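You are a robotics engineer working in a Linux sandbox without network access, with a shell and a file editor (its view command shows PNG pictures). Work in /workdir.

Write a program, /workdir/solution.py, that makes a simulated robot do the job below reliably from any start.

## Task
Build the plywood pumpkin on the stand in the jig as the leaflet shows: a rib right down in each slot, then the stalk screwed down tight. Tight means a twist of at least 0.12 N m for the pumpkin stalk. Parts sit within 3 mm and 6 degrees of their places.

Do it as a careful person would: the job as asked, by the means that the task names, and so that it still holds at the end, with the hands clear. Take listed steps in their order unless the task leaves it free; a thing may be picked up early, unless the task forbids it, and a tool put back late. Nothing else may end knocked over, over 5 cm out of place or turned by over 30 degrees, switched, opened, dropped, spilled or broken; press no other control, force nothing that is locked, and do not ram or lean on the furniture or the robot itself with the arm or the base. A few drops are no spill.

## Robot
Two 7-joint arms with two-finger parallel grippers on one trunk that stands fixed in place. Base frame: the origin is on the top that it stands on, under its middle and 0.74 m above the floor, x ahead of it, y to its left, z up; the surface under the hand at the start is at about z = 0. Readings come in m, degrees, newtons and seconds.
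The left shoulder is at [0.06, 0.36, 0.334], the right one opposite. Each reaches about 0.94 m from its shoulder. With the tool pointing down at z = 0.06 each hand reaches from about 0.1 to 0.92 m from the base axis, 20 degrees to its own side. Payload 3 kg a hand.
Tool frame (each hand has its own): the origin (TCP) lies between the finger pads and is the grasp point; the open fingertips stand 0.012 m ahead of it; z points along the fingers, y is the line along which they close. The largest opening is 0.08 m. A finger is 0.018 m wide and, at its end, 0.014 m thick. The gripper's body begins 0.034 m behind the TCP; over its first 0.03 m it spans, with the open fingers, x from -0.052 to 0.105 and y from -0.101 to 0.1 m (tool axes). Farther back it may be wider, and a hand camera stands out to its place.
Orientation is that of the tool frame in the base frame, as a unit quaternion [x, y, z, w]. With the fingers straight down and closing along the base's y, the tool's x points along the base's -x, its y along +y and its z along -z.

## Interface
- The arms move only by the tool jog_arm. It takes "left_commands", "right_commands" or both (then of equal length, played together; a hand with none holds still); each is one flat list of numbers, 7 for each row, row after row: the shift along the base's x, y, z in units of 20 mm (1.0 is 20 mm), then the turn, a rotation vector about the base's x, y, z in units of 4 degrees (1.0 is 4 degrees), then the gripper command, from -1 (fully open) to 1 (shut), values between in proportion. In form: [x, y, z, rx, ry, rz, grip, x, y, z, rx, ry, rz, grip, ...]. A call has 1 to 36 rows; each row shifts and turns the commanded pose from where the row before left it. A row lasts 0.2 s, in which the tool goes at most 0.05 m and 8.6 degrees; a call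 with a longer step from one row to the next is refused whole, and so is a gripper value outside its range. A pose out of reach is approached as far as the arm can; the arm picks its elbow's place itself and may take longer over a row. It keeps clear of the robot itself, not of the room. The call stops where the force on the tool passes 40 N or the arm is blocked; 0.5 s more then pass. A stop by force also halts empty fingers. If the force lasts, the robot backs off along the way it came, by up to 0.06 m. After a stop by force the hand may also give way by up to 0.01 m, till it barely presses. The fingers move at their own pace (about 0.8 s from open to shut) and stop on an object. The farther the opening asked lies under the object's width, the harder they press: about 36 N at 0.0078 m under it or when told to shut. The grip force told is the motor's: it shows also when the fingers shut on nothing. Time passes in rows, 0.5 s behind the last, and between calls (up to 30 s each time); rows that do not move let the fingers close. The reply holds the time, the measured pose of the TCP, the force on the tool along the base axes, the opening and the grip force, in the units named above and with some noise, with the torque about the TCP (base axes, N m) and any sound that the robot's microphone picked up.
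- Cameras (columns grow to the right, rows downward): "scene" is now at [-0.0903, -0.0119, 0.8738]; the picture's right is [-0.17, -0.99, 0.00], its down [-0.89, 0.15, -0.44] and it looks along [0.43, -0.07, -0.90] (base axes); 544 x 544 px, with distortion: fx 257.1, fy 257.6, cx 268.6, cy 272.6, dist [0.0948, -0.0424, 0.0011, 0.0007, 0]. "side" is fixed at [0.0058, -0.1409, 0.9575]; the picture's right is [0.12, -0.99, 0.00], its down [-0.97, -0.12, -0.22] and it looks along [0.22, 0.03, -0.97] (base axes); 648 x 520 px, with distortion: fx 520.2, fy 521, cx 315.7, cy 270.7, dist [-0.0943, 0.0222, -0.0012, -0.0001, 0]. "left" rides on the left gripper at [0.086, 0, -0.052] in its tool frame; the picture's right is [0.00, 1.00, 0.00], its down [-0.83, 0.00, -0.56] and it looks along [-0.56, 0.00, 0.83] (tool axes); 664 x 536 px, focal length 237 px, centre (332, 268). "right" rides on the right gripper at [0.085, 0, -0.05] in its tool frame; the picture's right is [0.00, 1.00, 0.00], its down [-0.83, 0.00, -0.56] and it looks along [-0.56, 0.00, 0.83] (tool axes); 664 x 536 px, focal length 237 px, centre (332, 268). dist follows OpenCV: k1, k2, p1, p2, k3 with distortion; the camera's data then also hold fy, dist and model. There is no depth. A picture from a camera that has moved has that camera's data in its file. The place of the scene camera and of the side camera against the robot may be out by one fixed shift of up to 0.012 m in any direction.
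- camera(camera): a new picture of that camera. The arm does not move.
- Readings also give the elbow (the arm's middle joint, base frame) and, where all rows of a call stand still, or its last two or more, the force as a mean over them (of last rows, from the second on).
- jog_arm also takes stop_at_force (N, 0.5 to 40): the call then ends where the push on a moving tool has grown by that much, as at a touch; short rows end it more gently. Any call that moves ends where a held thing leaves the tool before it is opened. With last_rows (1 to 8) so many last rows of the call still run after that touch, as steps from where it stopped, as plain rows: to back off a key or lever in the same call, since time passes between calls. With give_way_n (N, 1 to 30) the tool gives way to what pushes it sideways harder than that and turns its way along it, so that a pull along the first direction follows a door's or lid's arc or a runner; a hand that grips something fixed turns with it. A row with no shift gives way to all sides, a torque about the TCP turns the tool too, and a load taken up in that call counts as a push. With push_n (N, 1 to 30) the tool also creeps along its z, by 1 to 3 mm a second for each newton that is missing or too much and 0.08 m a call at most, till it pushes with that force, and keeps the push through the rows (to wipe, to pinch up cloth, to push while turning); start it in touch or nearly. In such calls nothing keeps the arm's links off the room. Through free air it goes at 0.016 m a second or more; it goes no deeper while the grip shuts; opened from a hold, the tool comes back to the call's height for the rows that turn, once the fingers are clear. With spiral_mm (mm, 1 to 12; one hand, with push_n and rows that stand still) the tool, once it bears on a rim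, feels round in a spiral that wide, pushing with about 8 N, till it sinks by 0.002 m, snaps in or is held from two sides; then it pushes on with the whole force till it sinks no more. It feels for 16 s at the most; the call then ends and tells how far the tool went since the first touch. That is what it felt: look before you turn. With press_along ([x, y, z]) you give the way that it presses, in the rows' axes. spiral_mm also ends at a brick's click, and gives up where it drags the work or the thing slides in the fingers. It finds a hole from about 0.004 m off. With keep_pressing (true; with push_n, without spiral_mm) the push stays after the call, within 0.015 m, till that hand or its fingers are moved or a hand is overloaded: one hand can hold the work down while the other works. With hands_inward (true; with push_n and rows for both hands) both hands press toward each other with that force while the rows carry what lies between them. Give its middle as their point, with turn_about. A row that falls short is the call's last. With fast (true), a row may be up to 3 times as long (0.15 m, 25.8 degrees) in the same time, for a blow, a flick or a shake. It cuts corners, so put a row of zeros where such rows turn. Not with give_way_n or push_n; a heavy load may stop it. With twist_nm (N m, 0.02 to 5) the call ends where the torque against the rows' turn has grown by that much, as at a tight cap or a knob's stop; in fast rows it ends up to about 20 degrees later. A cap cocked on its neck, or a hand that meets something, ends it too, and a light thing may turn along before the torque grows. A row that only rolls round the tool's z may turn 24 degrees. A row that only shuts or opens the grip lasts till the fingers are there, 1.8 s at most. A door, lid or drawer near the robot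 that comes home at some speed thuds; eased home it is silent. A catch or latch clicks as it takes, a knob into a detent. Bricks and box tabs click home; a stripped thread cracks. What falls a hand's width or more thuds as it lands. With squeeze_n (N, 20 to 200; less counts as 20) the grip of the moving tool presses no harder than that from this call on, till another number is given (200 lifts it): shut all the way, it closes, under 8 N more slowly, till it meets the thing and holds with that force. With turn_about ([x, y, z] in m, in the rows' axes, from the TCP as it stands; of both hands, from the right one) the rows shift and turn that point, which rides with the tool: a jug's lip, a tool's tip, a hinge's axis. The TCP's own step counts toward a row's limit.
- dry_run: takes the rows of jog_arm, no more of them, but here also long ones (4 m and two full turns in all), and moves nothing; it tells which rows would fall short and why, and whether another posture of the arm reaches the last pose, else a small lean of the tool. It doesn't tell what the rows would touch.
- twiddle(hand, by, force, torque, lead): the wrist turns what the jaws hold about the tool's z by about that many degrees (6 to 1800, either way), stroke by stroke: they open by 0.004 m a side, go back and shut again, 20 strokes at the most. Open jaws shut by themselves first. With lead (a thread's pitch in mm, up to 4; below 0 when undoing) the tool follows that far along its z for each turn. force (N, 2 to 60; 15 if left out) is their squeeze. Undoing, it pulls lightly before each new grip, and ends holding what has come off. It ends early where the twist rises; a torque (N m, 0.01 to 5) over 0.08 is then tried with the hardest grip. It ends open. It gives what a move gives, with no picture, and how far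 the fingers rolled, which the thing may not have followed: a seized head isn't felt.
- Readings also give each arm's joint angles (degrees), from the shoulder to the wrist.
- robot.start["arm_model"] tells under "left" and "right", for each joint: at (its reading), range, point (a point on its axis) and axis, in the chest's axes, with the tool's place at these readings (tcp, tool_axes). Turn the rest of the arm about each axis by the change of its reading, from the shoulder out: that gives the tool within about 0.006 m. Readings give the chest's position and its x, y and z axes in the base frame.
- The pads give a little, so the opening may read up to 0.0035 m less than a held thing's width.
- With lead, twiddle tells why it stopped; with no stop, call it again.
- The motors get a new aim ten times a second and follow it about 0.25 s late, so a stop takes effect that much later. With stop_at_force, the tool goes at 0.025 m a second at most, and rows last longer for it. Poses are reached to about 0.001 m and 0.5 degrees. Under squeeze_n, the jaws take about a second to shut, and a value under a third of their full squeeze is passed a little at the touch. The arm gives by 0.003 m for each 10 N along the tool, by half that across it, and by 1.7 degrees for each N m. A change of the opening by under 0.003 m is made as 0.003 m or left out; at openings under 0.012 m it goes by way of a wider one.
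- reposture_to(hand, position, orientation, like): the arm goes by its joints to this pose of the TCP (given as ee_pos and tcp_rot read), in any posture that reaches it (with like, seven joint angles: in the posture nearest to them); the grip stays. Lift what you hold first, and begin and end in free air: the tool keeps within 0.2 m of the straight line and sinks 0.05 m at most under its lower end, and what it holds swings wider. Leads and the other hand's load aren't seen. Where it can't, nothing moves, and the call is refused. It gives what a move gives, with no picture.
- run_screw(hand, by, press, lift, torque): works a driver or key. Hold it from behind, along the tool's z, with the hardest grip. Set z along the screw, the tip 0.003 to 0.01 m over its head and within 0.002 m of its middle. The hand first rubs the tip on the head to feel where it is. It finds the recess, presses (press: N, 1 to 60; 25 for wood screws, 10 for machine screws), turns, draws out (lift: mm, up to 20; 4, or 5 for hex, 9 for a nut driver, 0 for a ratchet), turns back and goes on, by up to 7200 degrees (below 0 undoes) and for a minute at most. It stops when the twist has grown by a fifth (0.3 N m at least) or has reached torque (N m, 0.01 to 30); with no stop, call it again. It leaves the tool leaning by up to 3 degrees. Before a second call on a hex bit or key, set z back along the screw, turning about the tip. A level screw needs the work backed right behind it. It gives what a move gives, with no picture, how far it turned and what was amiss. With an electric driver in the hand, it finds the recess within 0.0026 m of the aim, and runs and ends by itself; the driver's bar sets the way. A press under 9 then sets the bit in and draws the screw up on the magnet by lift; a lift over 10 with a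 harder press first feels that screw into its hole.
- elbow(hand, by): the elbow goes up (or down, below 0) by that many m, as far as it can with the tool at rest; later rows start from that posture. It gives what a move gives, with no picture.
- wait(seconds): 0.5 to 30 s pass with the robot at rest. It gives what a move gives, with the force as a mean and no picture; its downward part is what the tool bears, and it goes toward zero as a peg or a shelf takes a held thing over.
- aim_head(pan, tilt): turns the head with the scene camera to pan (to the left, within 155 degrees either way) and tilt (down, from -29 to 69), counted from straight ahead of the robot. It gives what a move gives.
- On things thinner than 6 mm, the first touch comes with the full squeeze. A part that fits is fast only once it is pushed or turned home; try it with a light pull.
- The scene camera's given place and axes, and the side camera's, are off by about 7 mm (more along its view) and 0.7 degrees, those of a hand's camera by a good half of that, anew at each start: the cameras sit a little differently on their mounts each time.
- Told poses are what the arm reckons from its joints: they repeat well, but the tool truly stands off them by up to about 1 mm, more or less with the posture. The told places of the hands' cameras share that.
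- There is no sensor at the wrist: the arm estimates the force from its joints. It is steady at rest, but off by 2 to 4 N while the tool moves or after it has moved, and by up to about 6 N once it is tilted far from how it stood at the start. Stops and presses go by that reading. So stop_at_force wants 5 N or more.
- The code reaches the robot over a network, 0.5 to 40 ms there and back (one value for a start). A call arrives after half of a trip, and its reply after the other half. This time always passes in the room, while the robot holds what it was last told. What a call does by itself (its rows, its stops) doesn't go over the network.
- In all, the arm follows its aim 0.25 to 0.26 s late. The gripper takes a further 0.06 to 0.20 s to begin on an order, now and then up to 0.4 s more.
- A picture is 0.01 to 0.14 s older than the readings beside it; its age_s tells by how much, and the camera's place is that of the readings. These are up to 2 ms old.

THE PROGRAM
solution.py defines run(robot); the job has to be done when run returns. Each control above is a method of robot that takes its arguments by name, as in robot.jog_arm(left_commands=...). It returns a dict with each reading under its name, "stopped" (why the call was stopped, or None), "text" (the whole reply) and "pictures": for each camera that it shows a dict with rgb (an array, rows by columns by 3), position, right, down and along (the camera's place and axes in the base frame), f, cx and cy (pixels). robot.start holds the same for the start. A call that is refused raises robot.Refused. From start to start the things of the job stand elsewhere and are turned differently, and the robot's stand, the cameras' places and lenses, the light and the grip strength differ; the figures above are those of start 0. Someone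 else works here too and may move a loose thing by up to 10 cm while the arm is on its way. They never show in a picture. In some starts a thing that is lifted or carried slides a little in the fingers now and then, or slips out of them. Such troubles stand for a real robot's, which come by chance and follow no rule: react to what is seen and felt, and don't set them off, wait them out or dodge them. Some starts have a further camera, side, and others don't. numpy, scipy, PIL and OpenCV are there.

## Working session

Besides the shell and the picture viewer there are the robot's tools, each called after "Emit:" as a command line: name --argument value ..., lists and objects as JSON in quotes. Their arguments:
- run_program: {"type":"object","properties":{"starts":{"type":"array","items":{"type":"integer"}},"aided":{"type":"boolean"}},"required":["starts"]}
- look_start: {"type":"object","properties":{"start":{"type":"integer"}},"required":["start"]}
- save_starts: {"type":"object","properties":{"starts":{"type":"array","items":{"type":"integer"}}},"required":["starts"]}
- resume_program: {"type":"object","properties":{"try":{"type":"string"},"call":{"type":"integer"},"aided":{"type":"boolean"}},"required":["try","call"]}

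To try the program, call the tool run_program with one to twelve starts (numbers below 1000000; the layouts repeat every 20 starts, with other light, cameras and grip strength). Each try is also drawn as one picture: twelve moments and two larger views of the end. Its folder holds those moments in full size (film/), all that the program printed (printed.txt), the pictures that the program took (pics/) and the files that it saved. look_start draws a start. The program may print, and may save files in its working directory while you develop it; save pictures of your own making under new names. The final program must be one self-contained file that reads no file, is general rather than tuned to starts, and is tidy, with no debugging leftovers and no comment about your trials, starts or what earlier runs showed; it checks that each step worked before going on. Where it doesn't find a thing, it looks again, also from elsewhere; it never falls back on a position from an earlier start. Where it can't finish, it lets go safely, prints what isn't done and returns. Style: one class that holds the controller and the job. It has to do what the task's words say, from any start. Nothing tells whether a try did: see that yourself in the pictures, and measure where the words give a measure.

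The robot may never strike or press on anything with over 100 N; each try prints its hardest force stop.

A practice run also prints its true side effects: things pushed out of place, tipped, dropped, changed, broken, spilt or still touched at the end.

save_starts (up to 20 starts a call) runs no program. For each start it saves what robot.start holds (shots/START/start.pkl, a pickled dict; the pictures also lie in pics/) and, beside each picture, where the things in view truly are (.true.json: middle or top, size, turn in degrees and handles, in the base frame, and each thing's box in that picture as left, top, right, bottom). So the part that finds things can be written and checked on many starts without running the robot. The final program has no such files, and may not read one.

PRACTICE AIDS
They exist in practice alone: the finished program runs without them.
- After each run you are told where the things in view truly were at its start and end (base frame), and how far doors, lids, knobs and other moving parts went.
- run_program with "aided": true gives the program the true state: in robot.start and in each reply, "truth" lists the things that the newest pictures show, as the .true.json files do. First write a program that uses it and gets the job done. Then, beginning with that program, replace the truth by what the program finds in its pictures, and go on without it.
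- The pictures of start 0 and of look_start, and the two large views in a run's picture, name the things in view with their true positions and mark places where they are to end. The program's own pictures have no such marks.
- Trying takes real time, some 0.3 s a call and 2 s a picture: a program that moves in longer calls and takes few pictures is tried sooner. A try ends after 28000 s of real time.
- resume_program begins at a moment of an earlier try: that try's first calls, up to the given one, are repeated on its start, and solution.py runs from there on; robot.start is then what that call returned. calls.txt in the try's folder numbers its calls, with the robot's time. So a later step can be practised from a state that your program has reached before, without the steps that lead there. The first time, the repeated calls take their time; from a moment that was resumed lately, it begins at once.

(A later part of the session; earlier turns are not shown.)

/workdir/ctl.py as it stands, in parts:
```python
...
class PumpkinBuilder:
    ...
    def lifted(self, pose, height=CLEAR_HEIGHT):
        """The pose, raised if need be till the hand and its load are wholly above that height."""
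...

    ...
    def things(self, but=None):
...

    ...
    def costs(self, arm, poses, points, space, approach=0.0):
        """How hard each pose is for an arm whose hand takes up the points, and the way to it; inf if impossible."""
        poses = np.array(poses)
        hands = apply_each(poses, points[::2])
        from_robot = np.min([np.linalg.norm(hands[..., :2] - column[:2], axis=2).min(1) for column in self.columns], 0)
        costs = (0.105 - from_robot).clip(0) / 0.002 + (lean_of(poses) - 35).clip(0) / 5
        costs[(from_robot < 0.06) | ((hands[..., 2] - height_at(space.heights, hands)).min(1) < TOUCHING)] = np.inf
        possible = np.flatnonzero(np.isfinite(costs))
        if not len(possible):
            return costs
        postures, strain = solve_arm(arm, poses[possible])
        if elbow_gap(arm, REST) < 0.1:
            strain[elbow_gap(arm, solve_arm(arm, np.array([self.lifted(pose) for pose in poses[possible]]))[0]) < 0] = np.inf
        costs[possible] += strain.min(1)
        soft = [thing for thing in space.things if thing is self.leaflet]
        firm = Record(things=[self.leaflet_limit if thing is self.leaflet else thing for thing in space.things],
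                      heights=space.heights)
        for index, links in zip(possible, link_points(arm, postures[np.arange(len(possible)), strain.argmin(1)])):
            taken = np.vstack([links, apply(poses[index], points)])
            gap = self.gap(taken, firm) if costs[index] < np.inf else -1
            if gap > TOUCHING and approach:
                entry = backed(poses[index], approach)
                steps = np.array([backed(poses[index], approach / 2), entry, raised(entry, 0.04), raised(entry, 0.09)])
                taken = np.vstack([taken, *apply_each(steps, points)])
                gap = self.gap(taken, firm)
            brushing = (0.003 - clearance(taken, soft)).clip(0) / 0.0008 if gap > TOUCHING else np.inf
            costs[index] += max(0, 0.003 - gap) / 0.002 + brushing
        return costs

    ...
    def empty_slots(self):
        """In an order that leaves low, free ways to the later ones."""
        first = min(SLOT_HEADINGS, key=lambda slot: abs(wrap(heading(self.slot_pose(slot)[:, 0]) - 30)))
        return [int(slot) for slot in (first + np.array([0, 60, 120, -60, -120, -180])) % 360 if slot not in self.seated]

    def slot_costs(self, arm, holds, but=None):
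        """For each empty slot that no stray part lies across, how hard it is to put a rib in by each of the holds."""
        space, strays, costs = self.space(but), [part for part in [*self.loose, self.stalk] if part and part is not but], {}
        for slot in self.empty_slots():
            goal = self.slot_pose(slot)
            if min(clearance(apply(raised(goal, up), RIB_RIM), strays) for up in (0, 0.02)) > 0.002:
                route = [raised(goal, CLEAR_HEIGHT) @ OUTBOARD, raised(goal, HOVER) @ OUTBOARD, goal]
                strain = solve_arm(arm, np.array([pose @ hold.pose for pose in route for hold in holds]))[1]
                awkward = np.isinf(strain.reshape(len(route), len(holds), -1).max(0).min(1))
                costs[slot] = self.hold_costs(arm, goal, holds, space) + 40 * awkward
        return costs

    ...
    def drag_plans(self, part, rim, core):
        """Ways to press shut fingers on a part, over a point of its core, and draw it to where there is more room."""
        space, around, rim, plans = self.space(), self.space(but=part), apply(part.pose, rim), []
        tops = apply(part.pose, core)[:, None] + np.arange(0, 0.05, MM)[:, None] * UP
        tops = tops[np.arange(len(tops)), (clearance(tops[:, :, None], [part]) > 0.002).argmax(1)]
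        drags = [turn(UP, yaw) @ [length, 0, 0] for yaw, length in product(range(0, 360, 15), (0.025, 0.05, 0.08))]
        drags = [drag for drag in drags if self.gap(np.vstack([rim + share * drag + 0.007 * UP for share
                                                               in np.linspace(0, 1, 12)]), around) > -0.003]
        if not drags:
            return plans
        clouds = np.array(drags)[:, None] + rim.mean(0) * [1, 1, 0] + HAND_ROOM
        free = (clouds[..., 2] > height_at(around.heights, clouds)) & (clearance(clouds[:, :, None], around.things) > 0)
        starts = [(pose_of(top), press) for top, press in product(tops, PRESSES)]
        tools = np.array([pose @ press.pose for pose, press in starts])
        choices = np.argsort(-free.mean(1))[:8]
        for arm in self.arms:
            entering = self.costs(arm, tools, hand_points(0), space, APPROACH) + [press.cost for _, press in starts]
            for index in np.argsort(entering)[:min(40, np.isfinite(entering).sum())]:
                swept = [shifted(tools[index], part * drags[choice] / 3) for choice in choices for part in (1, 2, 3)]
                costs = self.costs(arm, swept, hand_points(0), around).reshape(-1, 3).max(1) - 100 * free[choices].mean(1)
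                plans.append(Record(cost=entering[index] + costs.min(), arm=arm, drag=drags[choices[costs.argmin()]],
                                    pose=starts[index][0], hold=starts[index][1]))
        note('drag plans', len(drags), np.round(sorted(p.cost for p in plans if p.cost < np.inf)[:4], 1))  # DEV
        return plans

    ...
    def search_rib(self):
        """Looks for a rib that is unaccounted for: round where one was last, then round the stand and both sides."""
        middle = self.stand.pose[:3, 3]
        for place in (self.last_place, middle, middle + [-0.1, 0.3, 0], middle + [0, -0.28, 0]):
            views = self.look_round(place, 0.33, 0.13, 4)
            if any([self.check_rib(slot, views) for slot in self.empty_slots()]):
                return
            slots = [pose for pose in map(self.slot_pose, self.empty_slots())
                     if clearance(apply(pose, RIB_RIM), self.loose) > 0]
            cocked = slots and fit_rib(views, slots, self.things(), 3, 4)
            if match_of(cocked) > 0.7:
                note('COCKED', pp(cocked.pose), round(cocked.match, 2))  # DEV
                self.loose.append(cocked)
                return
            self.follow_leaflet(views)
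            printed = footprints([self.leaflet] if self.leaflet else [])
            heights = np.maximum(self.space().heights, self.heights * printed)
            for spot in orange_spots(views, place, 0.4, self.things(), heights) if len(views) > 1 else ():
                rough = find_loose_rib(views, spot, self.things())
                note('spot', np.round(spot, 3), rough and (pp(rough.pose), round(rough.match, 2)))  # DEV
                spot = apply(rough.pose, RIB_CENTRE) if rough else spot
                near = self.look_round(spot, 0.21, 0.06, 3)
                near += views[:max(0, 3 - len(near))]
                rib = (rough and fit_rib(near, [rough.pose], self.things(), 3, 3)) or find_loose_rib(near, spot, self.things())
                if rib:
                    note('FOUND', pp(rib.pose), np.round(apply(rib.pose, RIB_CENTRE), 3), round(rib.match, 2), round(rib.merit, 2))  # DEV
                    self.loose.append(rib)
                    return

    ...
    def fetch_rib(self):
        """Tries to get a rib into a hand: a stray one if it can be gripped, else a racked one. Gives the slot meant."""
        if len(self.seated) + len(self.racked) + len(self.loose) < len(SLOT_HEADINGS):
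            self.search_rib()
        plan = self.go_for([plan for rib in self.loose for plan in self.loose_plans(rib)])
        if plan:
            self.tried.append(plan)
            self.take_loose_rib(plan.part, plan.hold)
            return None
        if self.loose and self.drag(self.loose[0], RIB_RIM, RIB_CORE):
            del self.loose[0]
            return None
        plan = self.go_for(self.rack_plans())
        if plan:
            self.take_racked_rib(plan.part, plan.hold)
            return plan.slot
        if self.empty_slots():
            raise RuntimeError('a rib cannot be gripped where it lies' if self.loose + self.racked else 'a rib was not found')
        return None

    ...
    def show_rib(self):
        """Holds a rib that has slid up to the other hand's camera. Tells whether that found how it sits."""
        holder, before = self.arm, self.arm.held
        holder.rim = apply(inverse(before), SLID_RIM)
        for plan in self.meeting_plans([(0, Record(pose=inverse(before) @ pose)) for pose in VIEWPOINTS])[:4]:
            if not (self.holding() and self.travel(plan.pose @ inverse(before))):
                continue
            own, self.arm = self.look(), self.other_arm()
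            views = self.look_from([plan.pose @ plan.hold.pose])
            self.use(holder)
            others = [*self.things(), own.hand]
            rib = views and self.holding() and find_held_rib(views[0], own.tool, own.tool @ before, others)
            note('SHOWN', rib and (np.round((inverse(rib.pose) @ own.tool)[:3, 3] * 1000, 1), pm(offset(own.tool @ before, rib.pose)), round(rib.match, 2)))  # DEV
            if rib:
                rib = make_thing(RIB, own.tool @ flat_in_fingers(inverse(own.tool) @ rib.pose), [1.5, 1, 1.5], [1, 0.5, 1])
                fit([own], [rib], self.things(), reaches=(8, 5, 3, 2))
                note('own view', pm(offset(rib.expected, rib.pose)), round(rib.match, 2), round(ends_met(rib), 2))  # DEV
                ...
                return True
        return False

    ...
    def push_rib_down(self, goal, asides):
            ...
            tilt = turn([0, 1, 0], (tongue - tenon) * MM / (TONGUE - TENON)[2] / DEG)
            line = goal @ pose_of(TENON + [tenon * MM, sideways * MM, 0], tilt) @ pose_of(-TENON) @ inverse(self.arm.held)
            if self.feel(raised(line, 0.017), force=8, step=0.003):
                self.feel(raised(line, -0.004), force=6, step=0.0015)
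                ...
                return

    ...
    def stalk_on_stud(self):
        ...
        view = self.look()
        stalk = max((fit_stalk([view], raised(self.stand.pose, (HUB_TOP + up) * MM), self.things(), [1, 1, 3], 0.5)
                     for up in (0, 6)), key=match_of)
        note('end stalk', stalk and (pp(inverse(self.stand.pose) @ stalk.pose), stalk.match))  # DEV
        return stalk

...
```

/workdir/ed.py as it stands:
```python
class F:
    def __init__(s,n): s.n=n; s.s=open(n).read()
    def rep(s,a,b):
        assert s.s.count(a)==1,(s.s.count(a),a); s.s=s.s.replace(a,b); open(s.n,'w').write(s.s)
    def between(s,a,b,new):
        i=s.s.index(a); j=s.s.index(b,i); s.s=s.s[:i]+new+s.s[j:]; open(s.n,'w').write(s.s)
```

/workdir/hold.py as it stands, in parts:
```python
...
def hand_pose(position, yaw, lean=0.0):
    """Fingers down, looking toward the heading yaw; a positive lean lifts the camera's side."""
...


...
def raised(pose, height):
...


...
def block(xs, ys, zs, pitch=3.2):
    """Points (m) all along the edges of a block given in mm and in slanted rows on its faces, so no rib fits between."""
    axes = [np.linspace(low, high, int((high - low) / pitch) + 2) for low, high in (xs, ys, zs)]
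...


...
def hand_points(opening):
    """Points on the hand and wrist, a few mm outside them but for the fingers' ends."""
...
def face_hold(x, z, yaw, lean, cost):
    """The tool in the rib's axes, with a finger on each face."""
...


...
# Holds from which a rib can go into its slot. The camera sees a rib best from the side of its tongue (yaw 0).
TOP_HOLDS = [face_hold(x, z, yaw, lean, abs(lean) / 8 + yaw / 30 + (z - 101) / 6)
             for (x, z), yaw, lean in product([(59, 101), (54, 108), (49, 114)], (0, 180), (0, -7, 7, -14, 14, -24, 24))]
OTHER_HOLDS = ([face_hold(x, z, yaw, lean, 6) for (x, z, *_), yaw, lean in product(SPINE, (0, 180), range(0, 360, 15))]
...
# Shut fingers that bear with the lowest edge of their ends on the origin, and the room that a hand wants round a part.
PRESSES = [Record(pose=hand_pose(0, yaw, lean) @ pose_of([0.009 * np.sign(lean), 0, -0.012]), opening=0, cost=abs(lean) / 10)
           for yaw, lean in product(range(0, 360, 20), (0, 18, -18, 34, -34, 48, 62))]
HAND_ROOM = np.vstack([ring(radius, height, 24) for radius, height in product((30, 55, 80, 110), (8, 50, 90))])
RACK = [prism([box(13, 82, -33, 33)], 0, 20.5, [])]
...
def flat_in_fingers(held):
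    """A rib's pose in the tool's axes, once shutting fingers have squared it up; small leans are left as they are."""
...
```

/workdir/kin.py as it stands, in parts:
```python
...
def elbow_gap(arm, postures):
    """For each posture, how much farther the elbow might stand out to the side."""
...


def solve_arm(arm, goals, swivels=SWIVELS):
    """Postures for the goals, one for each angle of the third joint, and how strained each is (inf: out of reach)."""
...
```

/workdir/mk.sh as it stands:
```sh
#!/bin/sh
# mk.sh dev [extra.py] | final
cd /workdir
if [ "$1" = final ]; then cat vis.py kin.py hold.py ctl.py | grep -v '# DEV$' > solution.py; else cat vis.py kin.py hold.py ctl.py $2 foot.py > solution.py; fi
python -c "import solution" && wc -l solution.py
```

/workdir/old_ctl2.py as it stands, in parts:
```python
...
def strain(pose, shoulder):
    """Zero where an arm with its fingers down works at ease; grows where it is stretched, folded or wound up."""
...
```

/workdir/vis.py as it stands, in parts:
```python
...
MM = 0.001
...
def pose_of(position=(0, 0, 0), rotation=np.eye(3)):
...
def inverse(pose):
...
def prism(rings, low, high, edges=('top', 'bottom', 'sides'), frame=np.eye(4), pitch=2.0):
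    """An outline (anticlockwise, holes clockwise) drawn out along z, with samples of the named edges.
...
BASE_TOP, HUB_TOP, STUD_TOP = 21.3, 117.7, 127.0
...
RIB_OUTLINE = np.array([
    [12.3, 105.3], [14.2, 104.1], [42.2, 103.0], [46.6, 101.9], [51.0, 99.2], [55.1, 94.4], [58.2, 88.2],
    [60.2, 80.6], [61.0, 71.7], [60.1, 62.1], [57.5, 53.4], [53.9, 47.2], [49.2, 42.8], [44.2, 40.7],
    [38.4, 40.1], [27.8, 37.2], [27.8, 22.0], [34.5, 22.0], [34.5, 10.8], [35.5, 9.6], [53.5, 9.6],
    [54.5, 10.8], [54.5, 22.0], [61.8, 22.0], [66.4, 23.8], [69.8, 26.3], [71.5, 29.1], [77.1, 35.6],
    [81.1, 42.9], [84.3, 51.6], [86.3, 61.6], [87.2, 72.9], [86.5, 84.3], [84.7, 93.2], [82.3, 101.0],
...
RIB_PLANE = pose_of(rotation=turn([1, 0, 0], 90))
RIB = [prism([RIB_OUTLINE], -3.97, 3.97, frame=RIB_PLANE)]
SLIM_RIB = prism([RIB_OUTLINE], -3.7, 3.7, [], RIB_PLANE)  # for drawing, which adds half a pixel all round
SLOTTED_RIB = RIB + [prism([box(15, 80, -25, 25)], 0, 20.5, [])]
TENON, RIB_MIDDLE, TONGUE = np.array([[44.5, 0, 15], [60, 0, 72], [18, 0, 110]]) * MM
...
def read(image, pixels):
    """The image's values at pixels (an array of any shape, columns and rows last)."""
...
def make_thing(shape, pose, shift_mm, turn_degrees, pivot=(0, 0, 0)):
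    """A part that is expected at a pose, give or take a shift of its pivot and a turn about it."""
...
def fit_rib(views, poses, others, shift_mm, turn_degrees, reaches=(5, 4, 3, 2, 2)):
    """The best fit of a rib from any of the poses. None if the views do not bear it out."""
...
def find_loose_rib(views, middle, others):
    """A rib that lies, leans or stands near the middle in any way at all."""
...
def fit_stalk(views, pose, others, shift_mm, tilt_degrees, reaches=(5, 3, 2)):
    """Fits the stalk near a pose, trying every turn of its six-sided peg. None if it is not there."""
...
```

```bash
cd /workdir; cat > e12.py <<'EOF'
from ed import F
h=F('hold.py')
h.rep('''    """Points (m) all along the edges of a block given in mm and in slanted rows on its faces, so no rib fits between."""''',
'''    """Points (m) along the edges of a block given in mm, and in slanted rows on its faces, so no rib fits between."""''')
h.rep('''TOP_HOLDS = [face_hold(x, z, yaw, lean, abs(lean) / 8 + yaw / 30 + (z - 101) / 6)
             for (x, z), yaw, lean in product([(59, 101), (54, 108), (49, 114)], (0, 180), (0, -7, 7, -14, 14, -24, 24))]''',
'''TOP_HOLDS = [face_hold(x, z, yaw, lean, abs(lean) / 8 + yaw / 30 + (z - 101) / 6) for (x, z), yaw, lean
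             in product([(59, 101), (54, 108), (49, 114)], (0, 180), (0, -7, 7, -14, 14, -24, 24))]''')
h.rep('''PRESSES = [Record(pose=hand_pose(0, yaw, lean) @ pose_of([0.009 * np.sign(lean), 0, -0.012]), opening=0, cost=abs(lean) / 10)
''','''PRESSES = [Record(pose=hand_pose(0, yaw, lean) @ pose_of([0.009 * np.sign(lean), 0, -0.012]),
                  opening=0, cost=abs(lean) / 10)
''')
c=F('ctl.py')
c.rep('''            strain[elbow_gap(arm, solve_arm(arm, np.array([self.lifted(pose) for pose in poses[possible]]))[0]) < 0] = np.inf
''','''            overhead = solve_arm(arm, np.array([self.lifted(pose) for pose in poses[possible]]))[0]
            strain[elbow_gap(arm, overhead) < 0] = np.inf
''')
c.rep('''        return [int(slot) for slot in (first + np.array([0, 60, 120, -60, -120, -180])) % 360 if slot not in self.seated]
''','''        order = (first + np.array([0, 60, 120, -60, -120, -180])) % 360
        return [int(slot) for slot in order if slot not in self.seated]
''')
c.rep('''        space, strays, costs = self.space(but), [part for part in [*self.loose, self.stalk] if part and part is not but], {}
''','''        strays = [part for part in [*self.loose, self.stalk] if part and part is not but]
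        space, costs = self.space(but), {}
''')
c.rep('''                costs = self.costs(arm, swept, hand_points(0), around).reshape(-1, 3).max(1) - 100 * free[choices].mean(1)
''','''                costs = self.costs(arm, swept, hand_points(0), around).reshape(-1, 3).max(1)
                costs -= 100 * free[choices].mean(1)
''')
c.rep('''                rib = (rough and fit_rib(near, [rough.pose], self.things(), 3, 3)) or find_loose_rib(near, spot, self.things())
''','''                rib = ((rough and fit_rib(near, [rough.pose], self.things(), 3, 3))
                       or find_loose_rib(near, spot, self.things()))
''')
c.rep('''            raise RuntimeError('a rib cannot be gripped where it lies' if self.loose + self.racked else 'a rib was not found')
''','''            found = self.loose + self.racked
            raise RuntimeError('a rib cannot be gripped where it lies' if found else 'a rib was not found')
''')
c.rep('''                rib = make_thing(RIB, own.tool @ flat_in_fingers(inverse(own.tool) @ rib.pose), [1.5, 1, 1.5], [1, 0.5, 1])
''','''                squared = own.tool @ flat_in_fingers(inverse(own.tool) @ rib.pose)
                rib = make_thing(RIB, squared, [1.5, 1, 1.5], [1, 0.5, 1])
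''')
c.rep('''            line = goal @ pose_of(TENON + [tenon * MM, sideways * MM, 0], tilt) @ pose_of(-TENON) @ inverse(self.arm.held)
''','''            aside = pose_of(TENON + [tenon * MM, sideways * MM, 0], tilt) @ pose_of(-TENON)
            line = goal @ aside @ inverse(self.arm.held)
''')
c.rep('''        stalk = max((fit_stalk([view], raised(self.stand.pose, (HUB_TOP + up) * MM), self.things(), [1, 1, 3], 0.5)
                     for up in (0, 6)), key=match_of)
        return stalk
''','''        return max((fit_stalk([view], raised(self.stand.pose, (HUB_TOP + up) * MM), self.things(), [1, 1, 3], 0.5)
                    for up in (0, 6)), key=match_of)
''')
v=F('vis.py')
v.rep('''SLIM_RIB = prism([RIB_OUTLINE], -3.7, 3.7, [], RIB_PLANE)  # for drawing, which adds half a pixel all round
''','')
EOF
grep -n SLIM_RIB vis.py kin.py hold.py ctl.py dev.py foot.py; python e12.py; ./mk.sh final; awk 'length>120{print FNR": "$0}' solution.py
cat > unused.py <<'EOF'
import ast,re,collections
s=open('solution.py').read(); t=ast.parse(s)
loads=collections.Counter(); 
for n in ast.walk(t):
    if isinstance(n,ast.Name) and isinstance(n.ctx,ast.Load): loads[n.id]+=1
    if isinstance(n,ast.Attribute) and isinstance(n.ctx,ast.Load): loads['.'+n.attr]+=1
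for n in t.body:
    if isinstance(n,ast.FunctionDef) and not loads[n.name]: print('fn',n.name)
    if isinstance(n,ast.Assign):
        for x in ast.walk(n):
            if isinstance(x,ast.Name) and isinstance(x.ctx,ast.Store) and not loads[x.id]: print('const',x.id)
    if isinstance(n,(ast.Import,ast.ImportFrom)):
        for a in n.names:
            if not loads[(a.asname or a.name)]: print('import',a.name)
    if isinstance(n,ast.ClassDef):
        for m in n.body:
            if isinstance(m,ast.FunctionDef) and not loads['.'+m.name]: print('method',m.name)
for f in ast.walk(t):
    if isinstance(f,ast.FunctionDef):
        st={x.id for x in ast.walk(f) if isinstance(x,ast.Name) and isinstance(x.ctx,ast.Store)}|{a.arg for a in f.args.args}
        ld={x.id for x in ast.walk(f) if isinstance(x,ast.Name) and isinstance(x.ctx,ast.Load)}
        if st-ld-{'_','self'}: print('local',f.name,st-ld-{'_','self'})
for n in ast.walk(t):
    if isinstance(n,ast.Call) and getattr(n.func,'id','')=='Record':
        for k in n.keywords:
            if not loads['.'+k.arg]: print('field',k.arg,n.lineno)
    if isinstance(n,ast.Attribute) and isinstance(n.ctx,ast.Store) and not loads['.'+n.attr]: print('attr',n.attr,n.lineno)
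EOF
python unused.py
```

```text
vis.py:178:SLIM_RIB = prism([RIB_OUTLINE], -3.7, 3.7, [], RIB_PLANE)  # for drawing, which adds half a pixel all round
2135 solution.py
const SLIM_RIB
const _
const _
method __init__
fn runTraceback (most recent call last):
  File "/workdir/e12.py", line 46, in <module>
    c.rep('''        stalk = max((fit_stalk([view], raised(self.stand.pose, (HUB_TOP + up) * MM), self.things(), [1, 1, 3], 0.5)
    ~~~~~^^^^^^^^^^^^^^^^^^^^^^^^^^^^^^^^^^^^^^^^^^^^^^^^^^^^^^^^^^^^^^^^^^^^^^^^^^^^^^^^^^^^^^^^^^^^^^^^^^^^^^^^^^^^^^^^^^^^^^^
                         for up in (0, 6)), key=match_of)
                         ^^^^^^^^^^^^^^^^^^^^^^^^^^^^^^^^
    ...<2 lines>...
                        for up in (0, 6)), key=match_of)
                        ^^^^^^^^^^^^^^^^^^^^^^^^^^^^^^^^
    ''')
    ^^^^
  File "/workdir/ed.py", line 4, in rep
    assert s.s.count(a)==1,(s.s.count(a),a); s.s=s.s.replace(a,b); open(s.n,'w').write(s.s)
           ^^^^^^^^^^^^^^^
AssertionError: (0, '        stalk = max((fit_stalk([view], raised(self.stand.pose, (HUB_TOP + up) * MM), self.things(), [1, 1, 3], 0.5)\n                     for up in (0, 6)), key=match_of)\n        return stalk\n')
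```

```bash
cd /workdir; grep -n -A8 "def stalk_on_stud" ctl.py; grep -n "DEV" ctl.py | wc -l
```

```text
1092:    def stalk_on_stud(self):
1093-        """The stalk as it is seen on the stud from above. None if it is not there."""
1094-        view = self.look()
1095-        stalk = max((fit_stalk([view], raised(self.stand.pose, (HUB_TOP + up) * MM), self.things(), [1, 1, 3], 0.5)
1096-                     for up in (0, 6)), key=match_of)
1097-        note('end stalk', stalk and (pp(inverse(self.stand.pose) @ stalk.pose), stalk.match))  # DEV
1098-        return stalk
1099-
1100-    def torque(self):
50
```

```bash
cd /workdir; cat > e13.py <<'EOF'
from ed import F
c=F('ctl.py')
c.between('''        stalk = max((fit_stalk([view], raised(self.stand.pose, (HUB_TOP + up)''','''
    def torque(self):''','''        return max((fit_stalk([view], raised(self.stand.pose, (HUB_TOP + up) * MM), self.things(), [1, 1, 3], 0.5)
                    for up in (0, 6)), key=match_of)
''')
v=F('vis.py')
v.rep('''SLIM_RIB = prism([RIB_OUTLINE], -3.7, 3.7, [], RIB_PLANE)  # for drawing, which adds half a pixel all round
''','')
EOF
python e13.py; ./mk.sh final; python unused.py; awk 'length>120{print FNR": "$0}' solution.py; cat foot.py; tail -30 ctl.py
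```

```text
2133 solution.py
const _
const _
method __init__
fn run


import pickle, traceback, warnings
warnings.simplefilter('ignore')
np.set_printoptions(suppress=True, linewidth=200, legacy='1.25')
TRACE = []
def pp(T): return f"{np.round(T[:3,3]*1000,1)} {np.round(Rotation.from_matrix(T[:3,:3]).as_euler('xyz',degrees=True),1)}"
def pm(m): return f"{np.round(m[:3]*1000,1)} {np.round(m[3:]/DEG,1)}"
def note(*a): TRACE.append('    ' + ' '.join(str(x) for x in a).replace('np.float64', ''))
class Spy:
    def __init__(s, r):
        s.r = r; s.start = r.start; s.Refused = r.Refused; s.log = []; s.n = 0; s.elbow = 0
    def __getattr__(s, name):
        def f(**k):
            try: r = getattr(s.r, name)(**k); s.n += 1
            except s.Refused as e: TRACE.append(f"  refused {name} {str(e)[:150]}"); raise
            c = dict(r)
            c['pictures'] = {n: {**p, 'rgb': cv2.imencode('.png', p['rgb'])[1]} for n, p in (r.get('pictures') or {}).items()}
            s.log.append((name, k, c))
            if name == 'dry_run':
                if 'every row' not in r['text']: TRACE.append(f"{s.n} dry no {r['text'][-130:]}") if 'another' not in r['text'] or len(next(iter(k.values()))) > 7 else 0
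                return r
            if name == 'camera':
                TRACE.append(f"{s.n} cam"); return r
            h = k.get('hand') or ('left' if 'left_commands' in k else 'right' if 'right_commands' in k else 'left'); p = np.array(r[h + '_ee_pos']); R = Rotation.from_quat(r[h + '_tcp_rot']).as_matrix()
            t = [t for t in r.get('truth', []) if 'rib' in t['name'] or 'stalk' in t['name']]
            t = min(t, key=lambda t: np.linalg.norm(np.array(t['centre']) - p), default=None)
            tt = f"| {t['name'][8:]} {np.round((np.array(t['centre'])-p)@R*1000).astype(int)} z{t['foot_top_z']} y{t['yaw']} t{t['tilt']}" if t and r[h + '_gripper_width'] < 0.026 and np.linalg.norm(np.array(t['centre']) - p) < 0.09 else ''
            ex = [l.replace('(left hand)','').replace('(right hand)','').replace('stopped in ','')[:60] for l in r['text'].split('\n') if not l.startswith(('hardest', 'stops so', 't:', 'left_', 'right_', 'chest', 'head', 'left joints', 'right joints', 'truth'))]
            s.elbow = min(s.elbow, r['right_elbow'][1])
            TRACE.append(f"{s.n} {name[:3]}{h[0]} t{r['t']} {np.round(p*1000,1)} w{r[h + '_gripper_width']} F{r[h + '_contact_force']} {[x for x in k if 'comm' not in x]} {ex} {tt}")
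            return r
        return f
real_run = run
def run(robot):
    spy = Spy(robot)
    try:
        real_run(spy)
    except Exception:
        print(traceback.format_exc()[-900:])
    finally:
        open('trace.txt', 'w').write('\n'.join(TRACE) + '\n')
        pickle.dump((robot.start, spy.log), open('spy.pkl', 'wb'))
        print(spy.elbow, ' '.join([l.split()[0] for l in TRACE if l.startswith('    ') and l.split()[0].isupper() and l.split()[0] not in ('ON',)][:30]), 'pecks', sum(l.startswith('    gap') for l in TRACE))
                note('LOST stalk', np.round(self.last_place, 3))  # DEV
                self.let_go(WIDE)
        raise RuntimeError('the stalk would not go on')

    # ---- all of it

    def leave(self):
        """Sets down whatever a hand still holds, and takes the hands away."""
        for self.arm in (self.arm, self.other_arm()):
            if self.holding():
                self.lower_and_let_go()
            self.rest()

    def run(self):
        try:
            self.survey()
            self.set_ribs()
            self.set_stalk()
            self.ribs_are_down()
        except (RuntimeError, self.robot.Refused) as trouble:
            print('Stopped:', trouble)
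        self.leave()
        missing, tight = len(SLOT_HEADINGS) - len(self.seated), self.twist > ENOUGH_NM
        print('Done:' if tight and not missing else 'Not done:',
              f'slots without a rib: {missing};' if missing else 'all ribs are down in their slots;',
              f'the stalk is tight ({self.twist:.2f} N m).' if tight else 'the stalk is not screwed down tight.')


def run(robot):
    PumpkinBuilder(robot).run()
```

```bash
cd /workdir; cat > e14.py <<'EOF'
from ed import F
c=F('ctl.py')
c.rep('''        except (RuntimeError, self.robot.Refused) as trouble:
            print('Stopped:', trouble)
''','''        except Exception as trouble:  # whatever it was, the hands still have to let go and get clear
            print('Stopped:', trouble)
            print(traceback.format_exc()[-700:])  # DEV
''')
EOF
python e14.py; ./mk.sh final; mkdir -p keep/042; cp vis.py kin.py hold.py ctl.py solution.py keep/042/; grep -n "note(\|DEV\|pp(\|pm(" solution.py
```

```text
2133 solution.py
```

Emit:
run_program --starts '[120,121,122,123,124,125,126,127,128,129,133,139]'

```text
start 120: the program ran to its end; ended at 568 s after 381 calls; force stops 0; side effects: none; picture: runs/042_start120/film.png
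truly, at the start (base frame, m): pumpkin rib middle [0.3, 0.051, 0.067], turned 90.0 degrees; pumpkin rib middle [0.365, 0.051, 0.067], turned 90.0 degrees; pumpkin rib middle [0.43, 0.051, 0.067], turned 90.0 degrees; pumpkin rib middle [0.3, -0.321, 0.067], turned -90.0 degrees; pumpkin rib middle [0.365, -0.321, 0.067], turned -90.0 degrees; pumpkin rib middle [0.43, -0.321, 0.067], turned -90.0 degrees; pumpkin stalk middle [0.17, -0.247, 0.021], turned -78.0 degrees; pumpkin leaflet middle [0.59, -0.081, 0.133], turned -85.0 degrees; slotted oak stand middle [0.365, -0.135, 0.064], turned -90.0 degrees; bow-tie wedge middle [0.395, 0.2, 0.007], turned -20.0 degrees
truly, at the end (base frame, m): pumpkin rib middle [0.408, -0.16, 0.067], turned -30.0 degrees; pumpkin rib middle [0.365, -0.084, 0.067], turned 89.0 degrees; pumpkin rib middle [0.408, -0.11, 0.067], turned 30.0 degrees; pumpkin rib middle [0.321, -0.109, 0.067], turned 150.0 degrees; pumpkin rib middle [0.364, -0.185, 0.067], turned -91.0 degrees; pumpkin rib middle [0.321, -0.159, 0.067], turned -150.0 degrees; pumpkin stalk middle [0.365, -0.135, 0.139], turned -4.0 degrees
Done: all ribs are down in their slots; the stalk is tight (0.27 N m).

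start 121: the program ran to its end; ended at 492 s after 316 calls; force stops 0; side effects: none; picture: runs/042_start121/film.png
truly, at the start (base frame, m): pumpkin rib middle [0.3, 0.051, 0.067], turned 90.0 degrees; pumpkin rib middle [0.365, 0.051, 0.067], turned 90.0 degrees; pumpkin rib middle [0.43, 0.051, 0.067], turned 90.0 degrees; pumpkin rib middle [0.3, -0.321, 0.067], turned -90.0 degrees; pumpkin rib middle [0.365, -0.321, 0.067], turned -90.0 degrees; pumpkin rib middle [0.43, -0.321, 0.067], turned -90.0 degrees; pumpkin stalk middle [0.187, -0.118, 0.021], turned -105.0 degrees; pumpkin leaflet middle [0.615, -0.135, 0.133], turned -90.0 degrees; bow-tie wedge middle [0.395, 0.2, 0.007], turned -20.0 degrees; slotted oak stand middle [0.365, -0.135, 0.064], turned -90.0 degrees; bow-tie wedge middle [0.325, 0.2, 0.007], turned -120.0 degrees; grooved frame rail middle [0.36, 0.27, 0.011], turned 0.0 degrees; grooved frame rail middle [0.36, 0.34, 0.011], turned 0.0 degrees
truly, at the end (base frame, m): pumpkin rib middle [0.322, -0.109, 0.067], turned 149.0 degrees; pumpkin rib middle [0.366, -0.084, 0.067], turned 89.0 degrees; pumpkin rib middle [0.409, -0.111, 0.067], turned 30.0 degrees; pumpkin rib middle [0.321, -0.159, 0.067], turned -151.0 degrees; pumpkin rib middle [0.364, -0.185, 0.067], turned -91.0 degrees; pumpkin rib middle [0.408, -0.161, 0.067], turned -31.0 degrees; pumpkin stalk middle [0.365, -0.135, 0.139], turned 83.0 degrees
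Done: all ribs are down in their slots; the stalk is tight (0.26 N m).

start 122: the program ran to its end; ended at 501 s after 320 calls; force stops 0; side effects: none; picture: runs/042_start122/film.png
truly, at the start (base frame, m): pumpkin rib middle [0.3, 0.051, 0.067], turned 90.0 degrees; pumpkin rib middle [0.365, 0.051, 0.067], turned 90.0 degrees; pumpkin rib middle [0.43, 0.051, 0.067], turned 90.0 degrees; pumpkin rib middle [0.3, -0.321, 0.067], turned -90.0 degrees; pumpkin rib middle [0.365, -0.321, 0.067], turned -90.0 degrees; pumpkin rib middle [0.43, -0.321, 0.067], turned -90.0 degrees; pumpkin stalk middle [0.176, -0.257, 0.021], turned -142.0 degrees; pumpkin leaflet middle [0.589, -0.212, 0.133], turned -86.0 degrees; slotted oak stand middle [0.365, -0.135, 0.064], turned -90.0 degrees; bow-tie wedge middle [0.395, 0.2, 0.007], turned -20.0 degrees
truly, at the end (base frame, m): pumpkin rib middle [0.322, -0.109, 0.067], turned 149.0 degrees; pumpkin rib middle [0.366, -0.085, 0.067], turned 89.0 degrees; pumpkin rib middle [0.409, -0.111, 0.067], turned 29.0 degrees; pumpkin rib middle [0.321, -0.159, 0.067], turned -151.0 degrees; pumpkin rib middle [0.364, -0.185, 0.067], turned -91.0 degrees; pumpkin rib middle [0.408, -0.161, 0.067], turned -31.0 degrees; pumpkin stalk middle [0.365, -0.135, 0.139], turned -95.0 degrees
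Done: all ribs are down in their slots; the stalk is tight (0.42 N m).

start 123: the program ran to its end; ended at 545 s after 367 calls; force stops 0; side effects: none; picture: runs/042_start123/film.png
truly, at the start (base frame, m): pumpkin rib middle [0.3, 0.051, 0.067], turned 90.0 degrees; pumpkin rib middle [0.365, 0.051, 0.067], turned 90.0 degrees; pumpkin rib middle [0.43, 0.051, 0.067], turned 90.0 degrees; pumpkin rib middle [0.3, -0.321, 0.067], turned -90.0 degrees; pumpkin rib middle [0.365, -0.321, 0.067], turned -90.0 degrees; pumpkin rib middle [0.43, -0.321, 0.067], turned -90.0 degrees; pumpkin stalk middle [0.126, -0.123, 0.021], turned 130.0 degrees; pumpkin leaflet middle [0.59, -0.116, 0.133], turned -85.0 degrees; bow-tie wedge middle [0.395, 0.2, 0.007], turned -20.0 degrees; bow-tie wedge middle [0.325, 0.2, 0.007], turned -120.0 degrees; grooved frame rail middle [0.36, 0.27, 0.011], turned 0.0 degrees; slotted oak stand middle [0.365, -0.135, 0.064], turned -90.0 degrees; grooved frame rail middle [0.36, 0.34, 0.011], turned 0.0 degrees
truly, at the end (base frame, m): pumpkin rib middle [0.322, -0.109, 0.067], turned 150.0 degrees; pumpkin rib middle [0.366, -0.085, 0.067], turned 90.0 degrees; pumpkin rib middle [0.409, -0.111, 0.067], turned 29.0 degrees; pumpkin rib middle [0.321, -0.159, 0.067], turned -151.0 degrees; pumpkin rib middle [0.364, -0.185, 0.067], turned -91.0 degrees; pumpkin rib middle [0.408, -0.161, 0.067], turned -31.0 degrees; pumpkin stalk middle [0.365, -0.135, 0.139], turned -88.0 degrees
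Done: all ribs are down in their slots; the stalk is tight (0.23 N m).

start 124: the program ran to its end; ended at 499 s after 322 calls; force stops 0; side effects: none; picture: runs/042_start124/film.png
truly, at the start (base frame, m): pumpkin rib middle [0.3, 0.051, 0.067], turned 90.0 degrees; pumpkin rib middle [0.365, 0.051, 0.067], turned 90.0 degrees; pumpkin rib middle [0.43, 0.051, 0.067], turned 90.0 degrees; pumpkin rib middle [0.3, -0.321, 0.067], turned -90.0 degrees; pumpkin rib middle [0.365, -0.321, 0.067], turned -90.0 degrees; pumpkin rib middle [0.43, -0.321, 0.067], turned -90.0 degrees; pumpkin stalk middle [0.185, -0.217, 0.021], turned -120.0 degrees; pumpkin leaflet middle [0.571, -0.176, 0.133], turned -90.0 degrees; slotted oak stand middle [0.365, -0.135, 0.064], turned -90.0 degrees; bow-tie wedge middle [0.395, 0.2, 0.007], turned -20.0 degrees
truly, at the end (base frame, m): pumpkin rib middle [0.322, -0.109, 0.067], turned 149.0 degrees; pumpkin rib middle [0.366, -0.084, 0.067], turned 89.0 degrees; pumpkin rib middle [0.409, -0.11, 0.067], turned 30.0 degrees; pumpkin rib middle [0.321, -0.159, 0.067], turned -151.0 degrees; pumpkin rib middle [0.364, -0.185, 0.067], turned -91.0 degrees; pumpkin rib middle [0.408, -0.16, 0.067], turned -31.0 degrees; pumpkin stalk middle [0.365, -0.135, 0.139], turned -37.0 degrees
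Done: all ribs are down in their slots; the stalk is tight (0.21 N m).

start 125: the program ran to its end; ended at 583 s after 402 calls; force stops 0; side effects: none; picture: runs/042_start125/film.png
truly, at the start (base frame, m): pumpkin rib middle [0.3, 0.051, 0.067], turned 90.0 degrees; pumpkin rib middle [0.365, 0.051, 0.067], turned 90.0 degrees; pumpkin rib middle [0.43, 0.051, 0.067], turned 90.0 degrees; pumpkin rib middle [0.3, -0.321, 0.067], turned -90.0 degrees; pumpkin rib middle [0.365, -0.321, 0.067], turned -90.0 degrees; pumpkin rib middle [0.43, -0.321, 0.067], turned -90.0 degrees; pumpkin stalk middle [0.19, -0.218, 0.021], turned 80.0 degrees; pumpkin leaflet middle [0.584, -0.048, 0.133], turned -83.0 degrees; bow-tie wedge middle [0.395, 0.2, 0.007], turned -20.0 degrees; slotted oak stand middle [0.365, -0.135, 0.064], turned -90.0 degrees; bow-tie wedge middle [0.325, 0.2, 0.007], turned -120.0 degrees; grooved frame rail middle [0.36, 0.27, 0.011], turned 0.0 degrees
truly, at the end (base frame, m): pumpkin rib middle [0.322, -0.109, 0.067], turned 149.0 degrees; pumpkin rib middle [0.366, -0.085, 0.067], turned 89.0 degrees; pumpkin rib middle [0.409, -0.111, 0.067], turned 29.0 degrees; pumpkin rib middle [0.321, -0.159, 0.067], turned -151.0 degrees; pumpkin rib middle [0.364, -0.185, 0.067], turned -91.0 degrees; pumpkin rib middle [0.408, -0.161, 0.067], turned -31.0 degrees; pumpkin stalk middle [0.365, -0.135, 0.139], turned -175.0 degrees
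Done: all ribs are down in their slots; the stalk is tight (0.28 N m).

start 126: the program ran to its end; ended at 576 s after 375 calls; force stops 0; side effects: none; picture: runs/042_start126/film.png
truly, at the start (base frame, m): pumpkin rib middle [0.3, 0.051, 0.067], turned 90.0 degrees; pumpkin rib middle [0.365, 0.051, 0.067], turned 90.0 degrees; pumpkin rib middle [0.43, 0.051, 0.067], turned 90.0 degrees; pumpkin rib middle [0.3, -0.321, 0.067], turned -90.0 degrees; pumpkin rib middle [0.365, -0.321, 0.067], turned -90.0 degrees; pumpkin rib middle [0.43, -0.321, 0.067], turned -90.0 degrees; pumpkin stalk middle [0.17, -0.118, 0.021], turned 160.0 degrees; pumpkin leaflet middle [0.606, -0.033, 0.133], turned -92.0 degrees; slotted oak stand middle [0.365, -0.135, 0.064], turned -90.0 degrees; bow-tie wedge middle [0.395, 0.2, 0.007], turned -20.0 degrees; bow-tie wedge middle [0.325, 0.2, 0.007], turned -120.0 degrees; grooved frame rail middle [0.36, 0.27, 0.011], turned 0.0 degrees
truly, at the end (base frame, m): pumpkin rib middle [0.322, -0.109, 0.067], turned 149.0 degrees; pumpkin rib middle [0.366, -0.085, 0.067], turned 89.0 degrees; pumpkin rib middle [0.409, -0.111, 0.067], turned 29.0 degrees; pumpkin rib middle [0.321, -0.159, 0.067], turned -151.0 degrees; pumpkin rib middle [0.364, -0.185, 0.067], turned -91.0 degrees; pumpkin rib middle [0.408, -0.161, 0.067], turned -31.0 degrees; pumpkin stalk middle [0.365, -0.135, 0.139], turned 7.0 degrees
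Done: all ribs are down in their slots; the stalk is tight (0.46 N m).

start 127: the program ran to its end; ended at 443 s after 320 calls; force stops 0; side effects: none; picture: runs/042_start127/film.png
truly, at the start (base frame, m): pumpkin rib middle [0.3, 0.051, 0.067], turned 90.0 degrees; pumpkin rib middle [0.365, 0.051, 0.067], turned 90.0 degrees; pumpkin rib middle [0.43, 0.051, 0.067], turned 90.0 degrees; pumpkin rib middle [0.3, -0.321, 0.067], turned -90.0 degrees; pumpkin rib middle [0.365, -0.321, 0.067], turned -90.0 degrees; pumpkin rib middle [0.43, -0.321, 0.067], turned -90.0 degrees; pumpkin stalk middle [0.169, -0.174, 0.021], turned -92.0 degrees; pumpkin leaflet middle [0.587, -0.122, 0.133], turned -95.0 degrees; slotted oak stand middle [0.365, -0.135, 0.064], turned -90.0 degrees; bow-tie wedge middle [0.395, 0.2, 0.007], turned -20.0 degrees; bow-tie wedge middle [0.325, 0.2, 0.007], turned -120.0 degrees; grooved frame rail middle [0.36, 0.27, 0.011], turned 0.0 degrees; grooved frame rail middle [0.36, 0.34, 0.011], turned 0.0 degrees
truly, at the end (base frame, m): pumpkin rib middle [0.322, -0.11, 0.067], turned 150.0 degrees; pumpkin rib middle [0.366, -0.085, 0.067], turned 90.0 degrees; pumpkin rib middle [0.409, -0.11, 0.067], turned 30.0 degrees; pumpkin rib middle [0.322, -0.16, 0.067], turned -150.0 degrees; pumpkin rib middle [0.365, -0.185, 0.067], turned -90.0 degrees; pumpkin rib middle [0.409, -0.16, 0.067], turned -30.0 degrees; pumpkin stalk middle [0.169, -0.174, 0.021], turned -92.0 degrees
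Stopped: the stalk was not found
Not done: all ribs are down in their slots; the stalk is not screwed down tight.

start 128: the program ran to its end; ended at 570 s after 445 calls; force stops 0; side effects: none; picture: runs/042_start128/film.png
truly, at the start (base frame, m): pumpkin rib middle [0.25, 0.051, 0.067], turned 90.0 degrees; pumpkin rib middle [0.315, 0.051, 0.067], turned 90.0 degrees; pumpkin rib middle [0.38, 0.051, 0.067], turned 90.0 degrees; pumpkin rib middle [0.25, -0.321, 0.067], turned -90.0 degrees; pumpkin rib middle [0.315, -0.321, 0.067], turned -90.0 degrees; pumpkin rib middle [0.38, -0.321, 0.067], turned -90.0 degrees; pumpkin stalk middle [0.067, -0.179, 0.021], turned 42.0 degrees; pumpkin leaflet middle [0.542, -0.126, 0.133], turned -86.0 degrees; slotted oak stand middle [0.315, -0.135, 0.064], turned -90.0 degrees; bow-tie wedge middle [0.345, 0.2, 0.007], turned -20.0 degrees; bow-tie wedge middle [0.275, 0.2, 0.007], turned -120.0 degrees; grooved frame rail middle [0.31, 0.27, 0.011], turned 0.0 degrees
truly, at the end (base frame, m): pumpkin rib middle [0.272, -0.109, 0.067], turned 149.0 degrees; pumpkin rib middle [0.316, -0.085, 0.067], turned 89.0 degrees; pumpkin rib middle [0.359, -0.111, 0.067], turned 29.0 degrees; pumpkin rib middle [0.271, -0.159, 0.067], turned -151.0 degrees; pumpkin rib middle [0.314, -0.185, 0.067], turned -91.0 degrees; pumpkin rib middle [0.358, -0.161, 0.067], turned -31.0 degrees; pumpkin stalk middle [0.315, -0.135, 0.139], turned -127.0 degrees
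Done: all ribs are down in their slots; the stalk is tight (0.36 N m).

start 129: the program ran to its end; ended at 508 s after 326 calls; force stops 0; side effects: none; picture: runs/042_start129/film.png
truly, at the start (base frame, m): pumpkin rib middle [0.3, 0.051, 0.067], turned 90.0 degrees; pumpkin rib middle [0.365, 0.051, 0.067], turned 90.0 degrees; pumpkin rib middle [0.43, 0.051, 0.067], turned 90.0 degrees; pumpkin rib middle [0.3, -0.321, 0.067], turned -90.0 degrees; pumpkin rib middle [0.365, -0.321, 0.067], turned -90.0 degrees; pumpkin rib middle [0.43, -0.321, 0.067], turned -90.0 degrees; pumpkin stalk middle [0.173, -0.221, 0.021], turned 138.0 degrees; pumpkin leaflet middle [0.569, -0.096, 0.133], turned -88.0 degrees; bow-tie wedge middle [0.395, 0.2, 0.007], turned -20.0 degrees; bow-tie wedge middle [0.325, 0.2, 0.007], turned -120.0 degrees; grooved frame rail middle [0.36, 0.27, 0.011], turned 0.0 degrees; slotted oak stand middle [0.365, -0.135, 0.064], turned -90.0 degrees; grooved frame rail middle [0.36, 0.34, 0.011], turned 0.0 degrees
truly, at the end (base frame, m): pumpkin rib middle [0.322, -0.109, 0.067], turned 149.0 degrees; pumpkin rib middle [0.366, -0.084, 0.067], turned 89.0 degrees; pumpkin rib middle [0.409, -0.111, 0.067], turned 29.0 degrees; pumpkin rib middle [0.321, -0.159, 0.067], turned -151.0 degrees; pumpkin rib middle [0.364, -0.185, 0.067], turned -90.0 degrees; pumpkin rib middle [0.408, -0.161, 0.067], turned -31.0 degrees; pumpkin stalk middle [0.365, -0.135, 0.139], turned -125.0 degrees
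Done: all ribs are down in their slots; the stalk is tight (0.30 N m).

start 133: the program ran to its end; ended at 542 s after 366 calls; force stops 0; side effects: none; picture: runs/042_start133/film.png
truly, at the start (base frame, m): pumpkin rib middle [0.25, 0.051, 0.067], turned 90.0 degrees; pumpkin rib middle [0.315, 0.051, 0.067], turned 90.0 degrees; pumpkin rib middle [0.38, 0.051, 0.067], turned 90.0 degrees; pumpkin rib middle [0.25, -0.321, 0.067], turned -90.0 degrees; pumpkin rib middle [0.315, -0.321, 0.067], turned -90.0 degrees; pumpkin rib middle [0.38, -0.321, 0.067], turned -90.0 degrees; pumpkin stalk middle [0.163, -0.212, 0.021], turned 121.0 degrees; pumpkin leaflet middle [0.526, -0.142, 0.133], turned -93.0 degrees; slotted oak stand middle [0.315, -0.135, 0.064], turned -90.0 degrees; bow-tie wedge middle [0.345, 0.2, 0.007], turned -20.0 degrees; bow-tie wedge middle [0.275, 0.2, 0.007], turned -120.0 degrees
truly, at the end (base frame, m): pumpkin rib middle [0.272, -0.109, 0.067], turned 149.0 degrees; pumpkin rib middle [0.316, -0.085, 0.067], turned 89.0 degrees; pumpkin rib middle [0.359, -0.111, 0.067], turned 29.0 degrees; pumpkin rib middle [0.271, -0.159, 0.067], turned -151.0 degrees; pumpkin rib middle [0.314, -0.185, 0.067], turned -92.0 degrees; pumpkin rib middle [0.358, -0.161, 0.067], turned -31.0 degrees; pumpkin stalk middle [0.315, -0.135, 0.139], turned -163.0 degrees
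Done: all ribs are down in their slots; the stalk is tight (0.29 N m).

start 139: the program ran to its end; ended at 549 s after 367 calls; force stops 0; side effects: none; picture: runs/042_start139/film.png
truly, at the start (base frame, m): pumpkin rib middle [0.3, 0.001, 0.067], turned 90.0 degrees; pumpkin rib middle [0.365, 0.001, 0.067], turned 90.0 degrees; pumpkin rib middle [0.43, 0.001, 0.067], turned 90.0 degrees; pumpkin rib middle [0.3, -0.371, 0.067], turned -90.0 degrees; pumpkin rib middle [0.365, -0.371, 0.067], turned -90.0 degrees; pumpkin rib middle [0.43, -0.371, 0.067], turned -90.0 degrees; pumpkin stalk middle [0.136, -0.257, 0.021], turned 167.0 degrees; pumpkin leaflet middle [0.585, -0.246, 0.133], turned -82.0 degrees; slotted oak stand middle [0.365, -0.185, 0.064], turned -90.0 degrees; bow-tie wedge middle [0.395, 0.15, 0.007], turned -20.0 degrees; bow-tie wedge middle [0.325, 0.15, 0.007], turned -120.0 degrees; grooved frame rail middle [0.36, 0.22, 0.011], turned 0.0 degrees; grooved frame rail middle [0.36, 0.29, 0.011], turned 0.0 degrees
truly, at the end (base frame, m): pumpkin rib middle [0.322, -0.159, 0.067], turned 149.0 degrees; pumpkin rib middle [0.366, -0.135, 0.067], turned 89.0 degrees; pumpkin rib middle [0.409, -0.161, 0.067], turned 29.0 degrees; pumpkin rib middle [0.321, -0.209, 0.067], turned -151.0 degrees; pumpkin rib middle [0.364, -0.235, 0.067], turned -91.0 degrees; pumpkin rib middle [0.408, -0.211, 0.067], turned -31.0 degrees; pumpkin stalk middle [0.365, -0.185, 0.139], turned 100.0 degrees
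Done: all ribs are down in their slots; the stalk is tight (0.45 N m).
```

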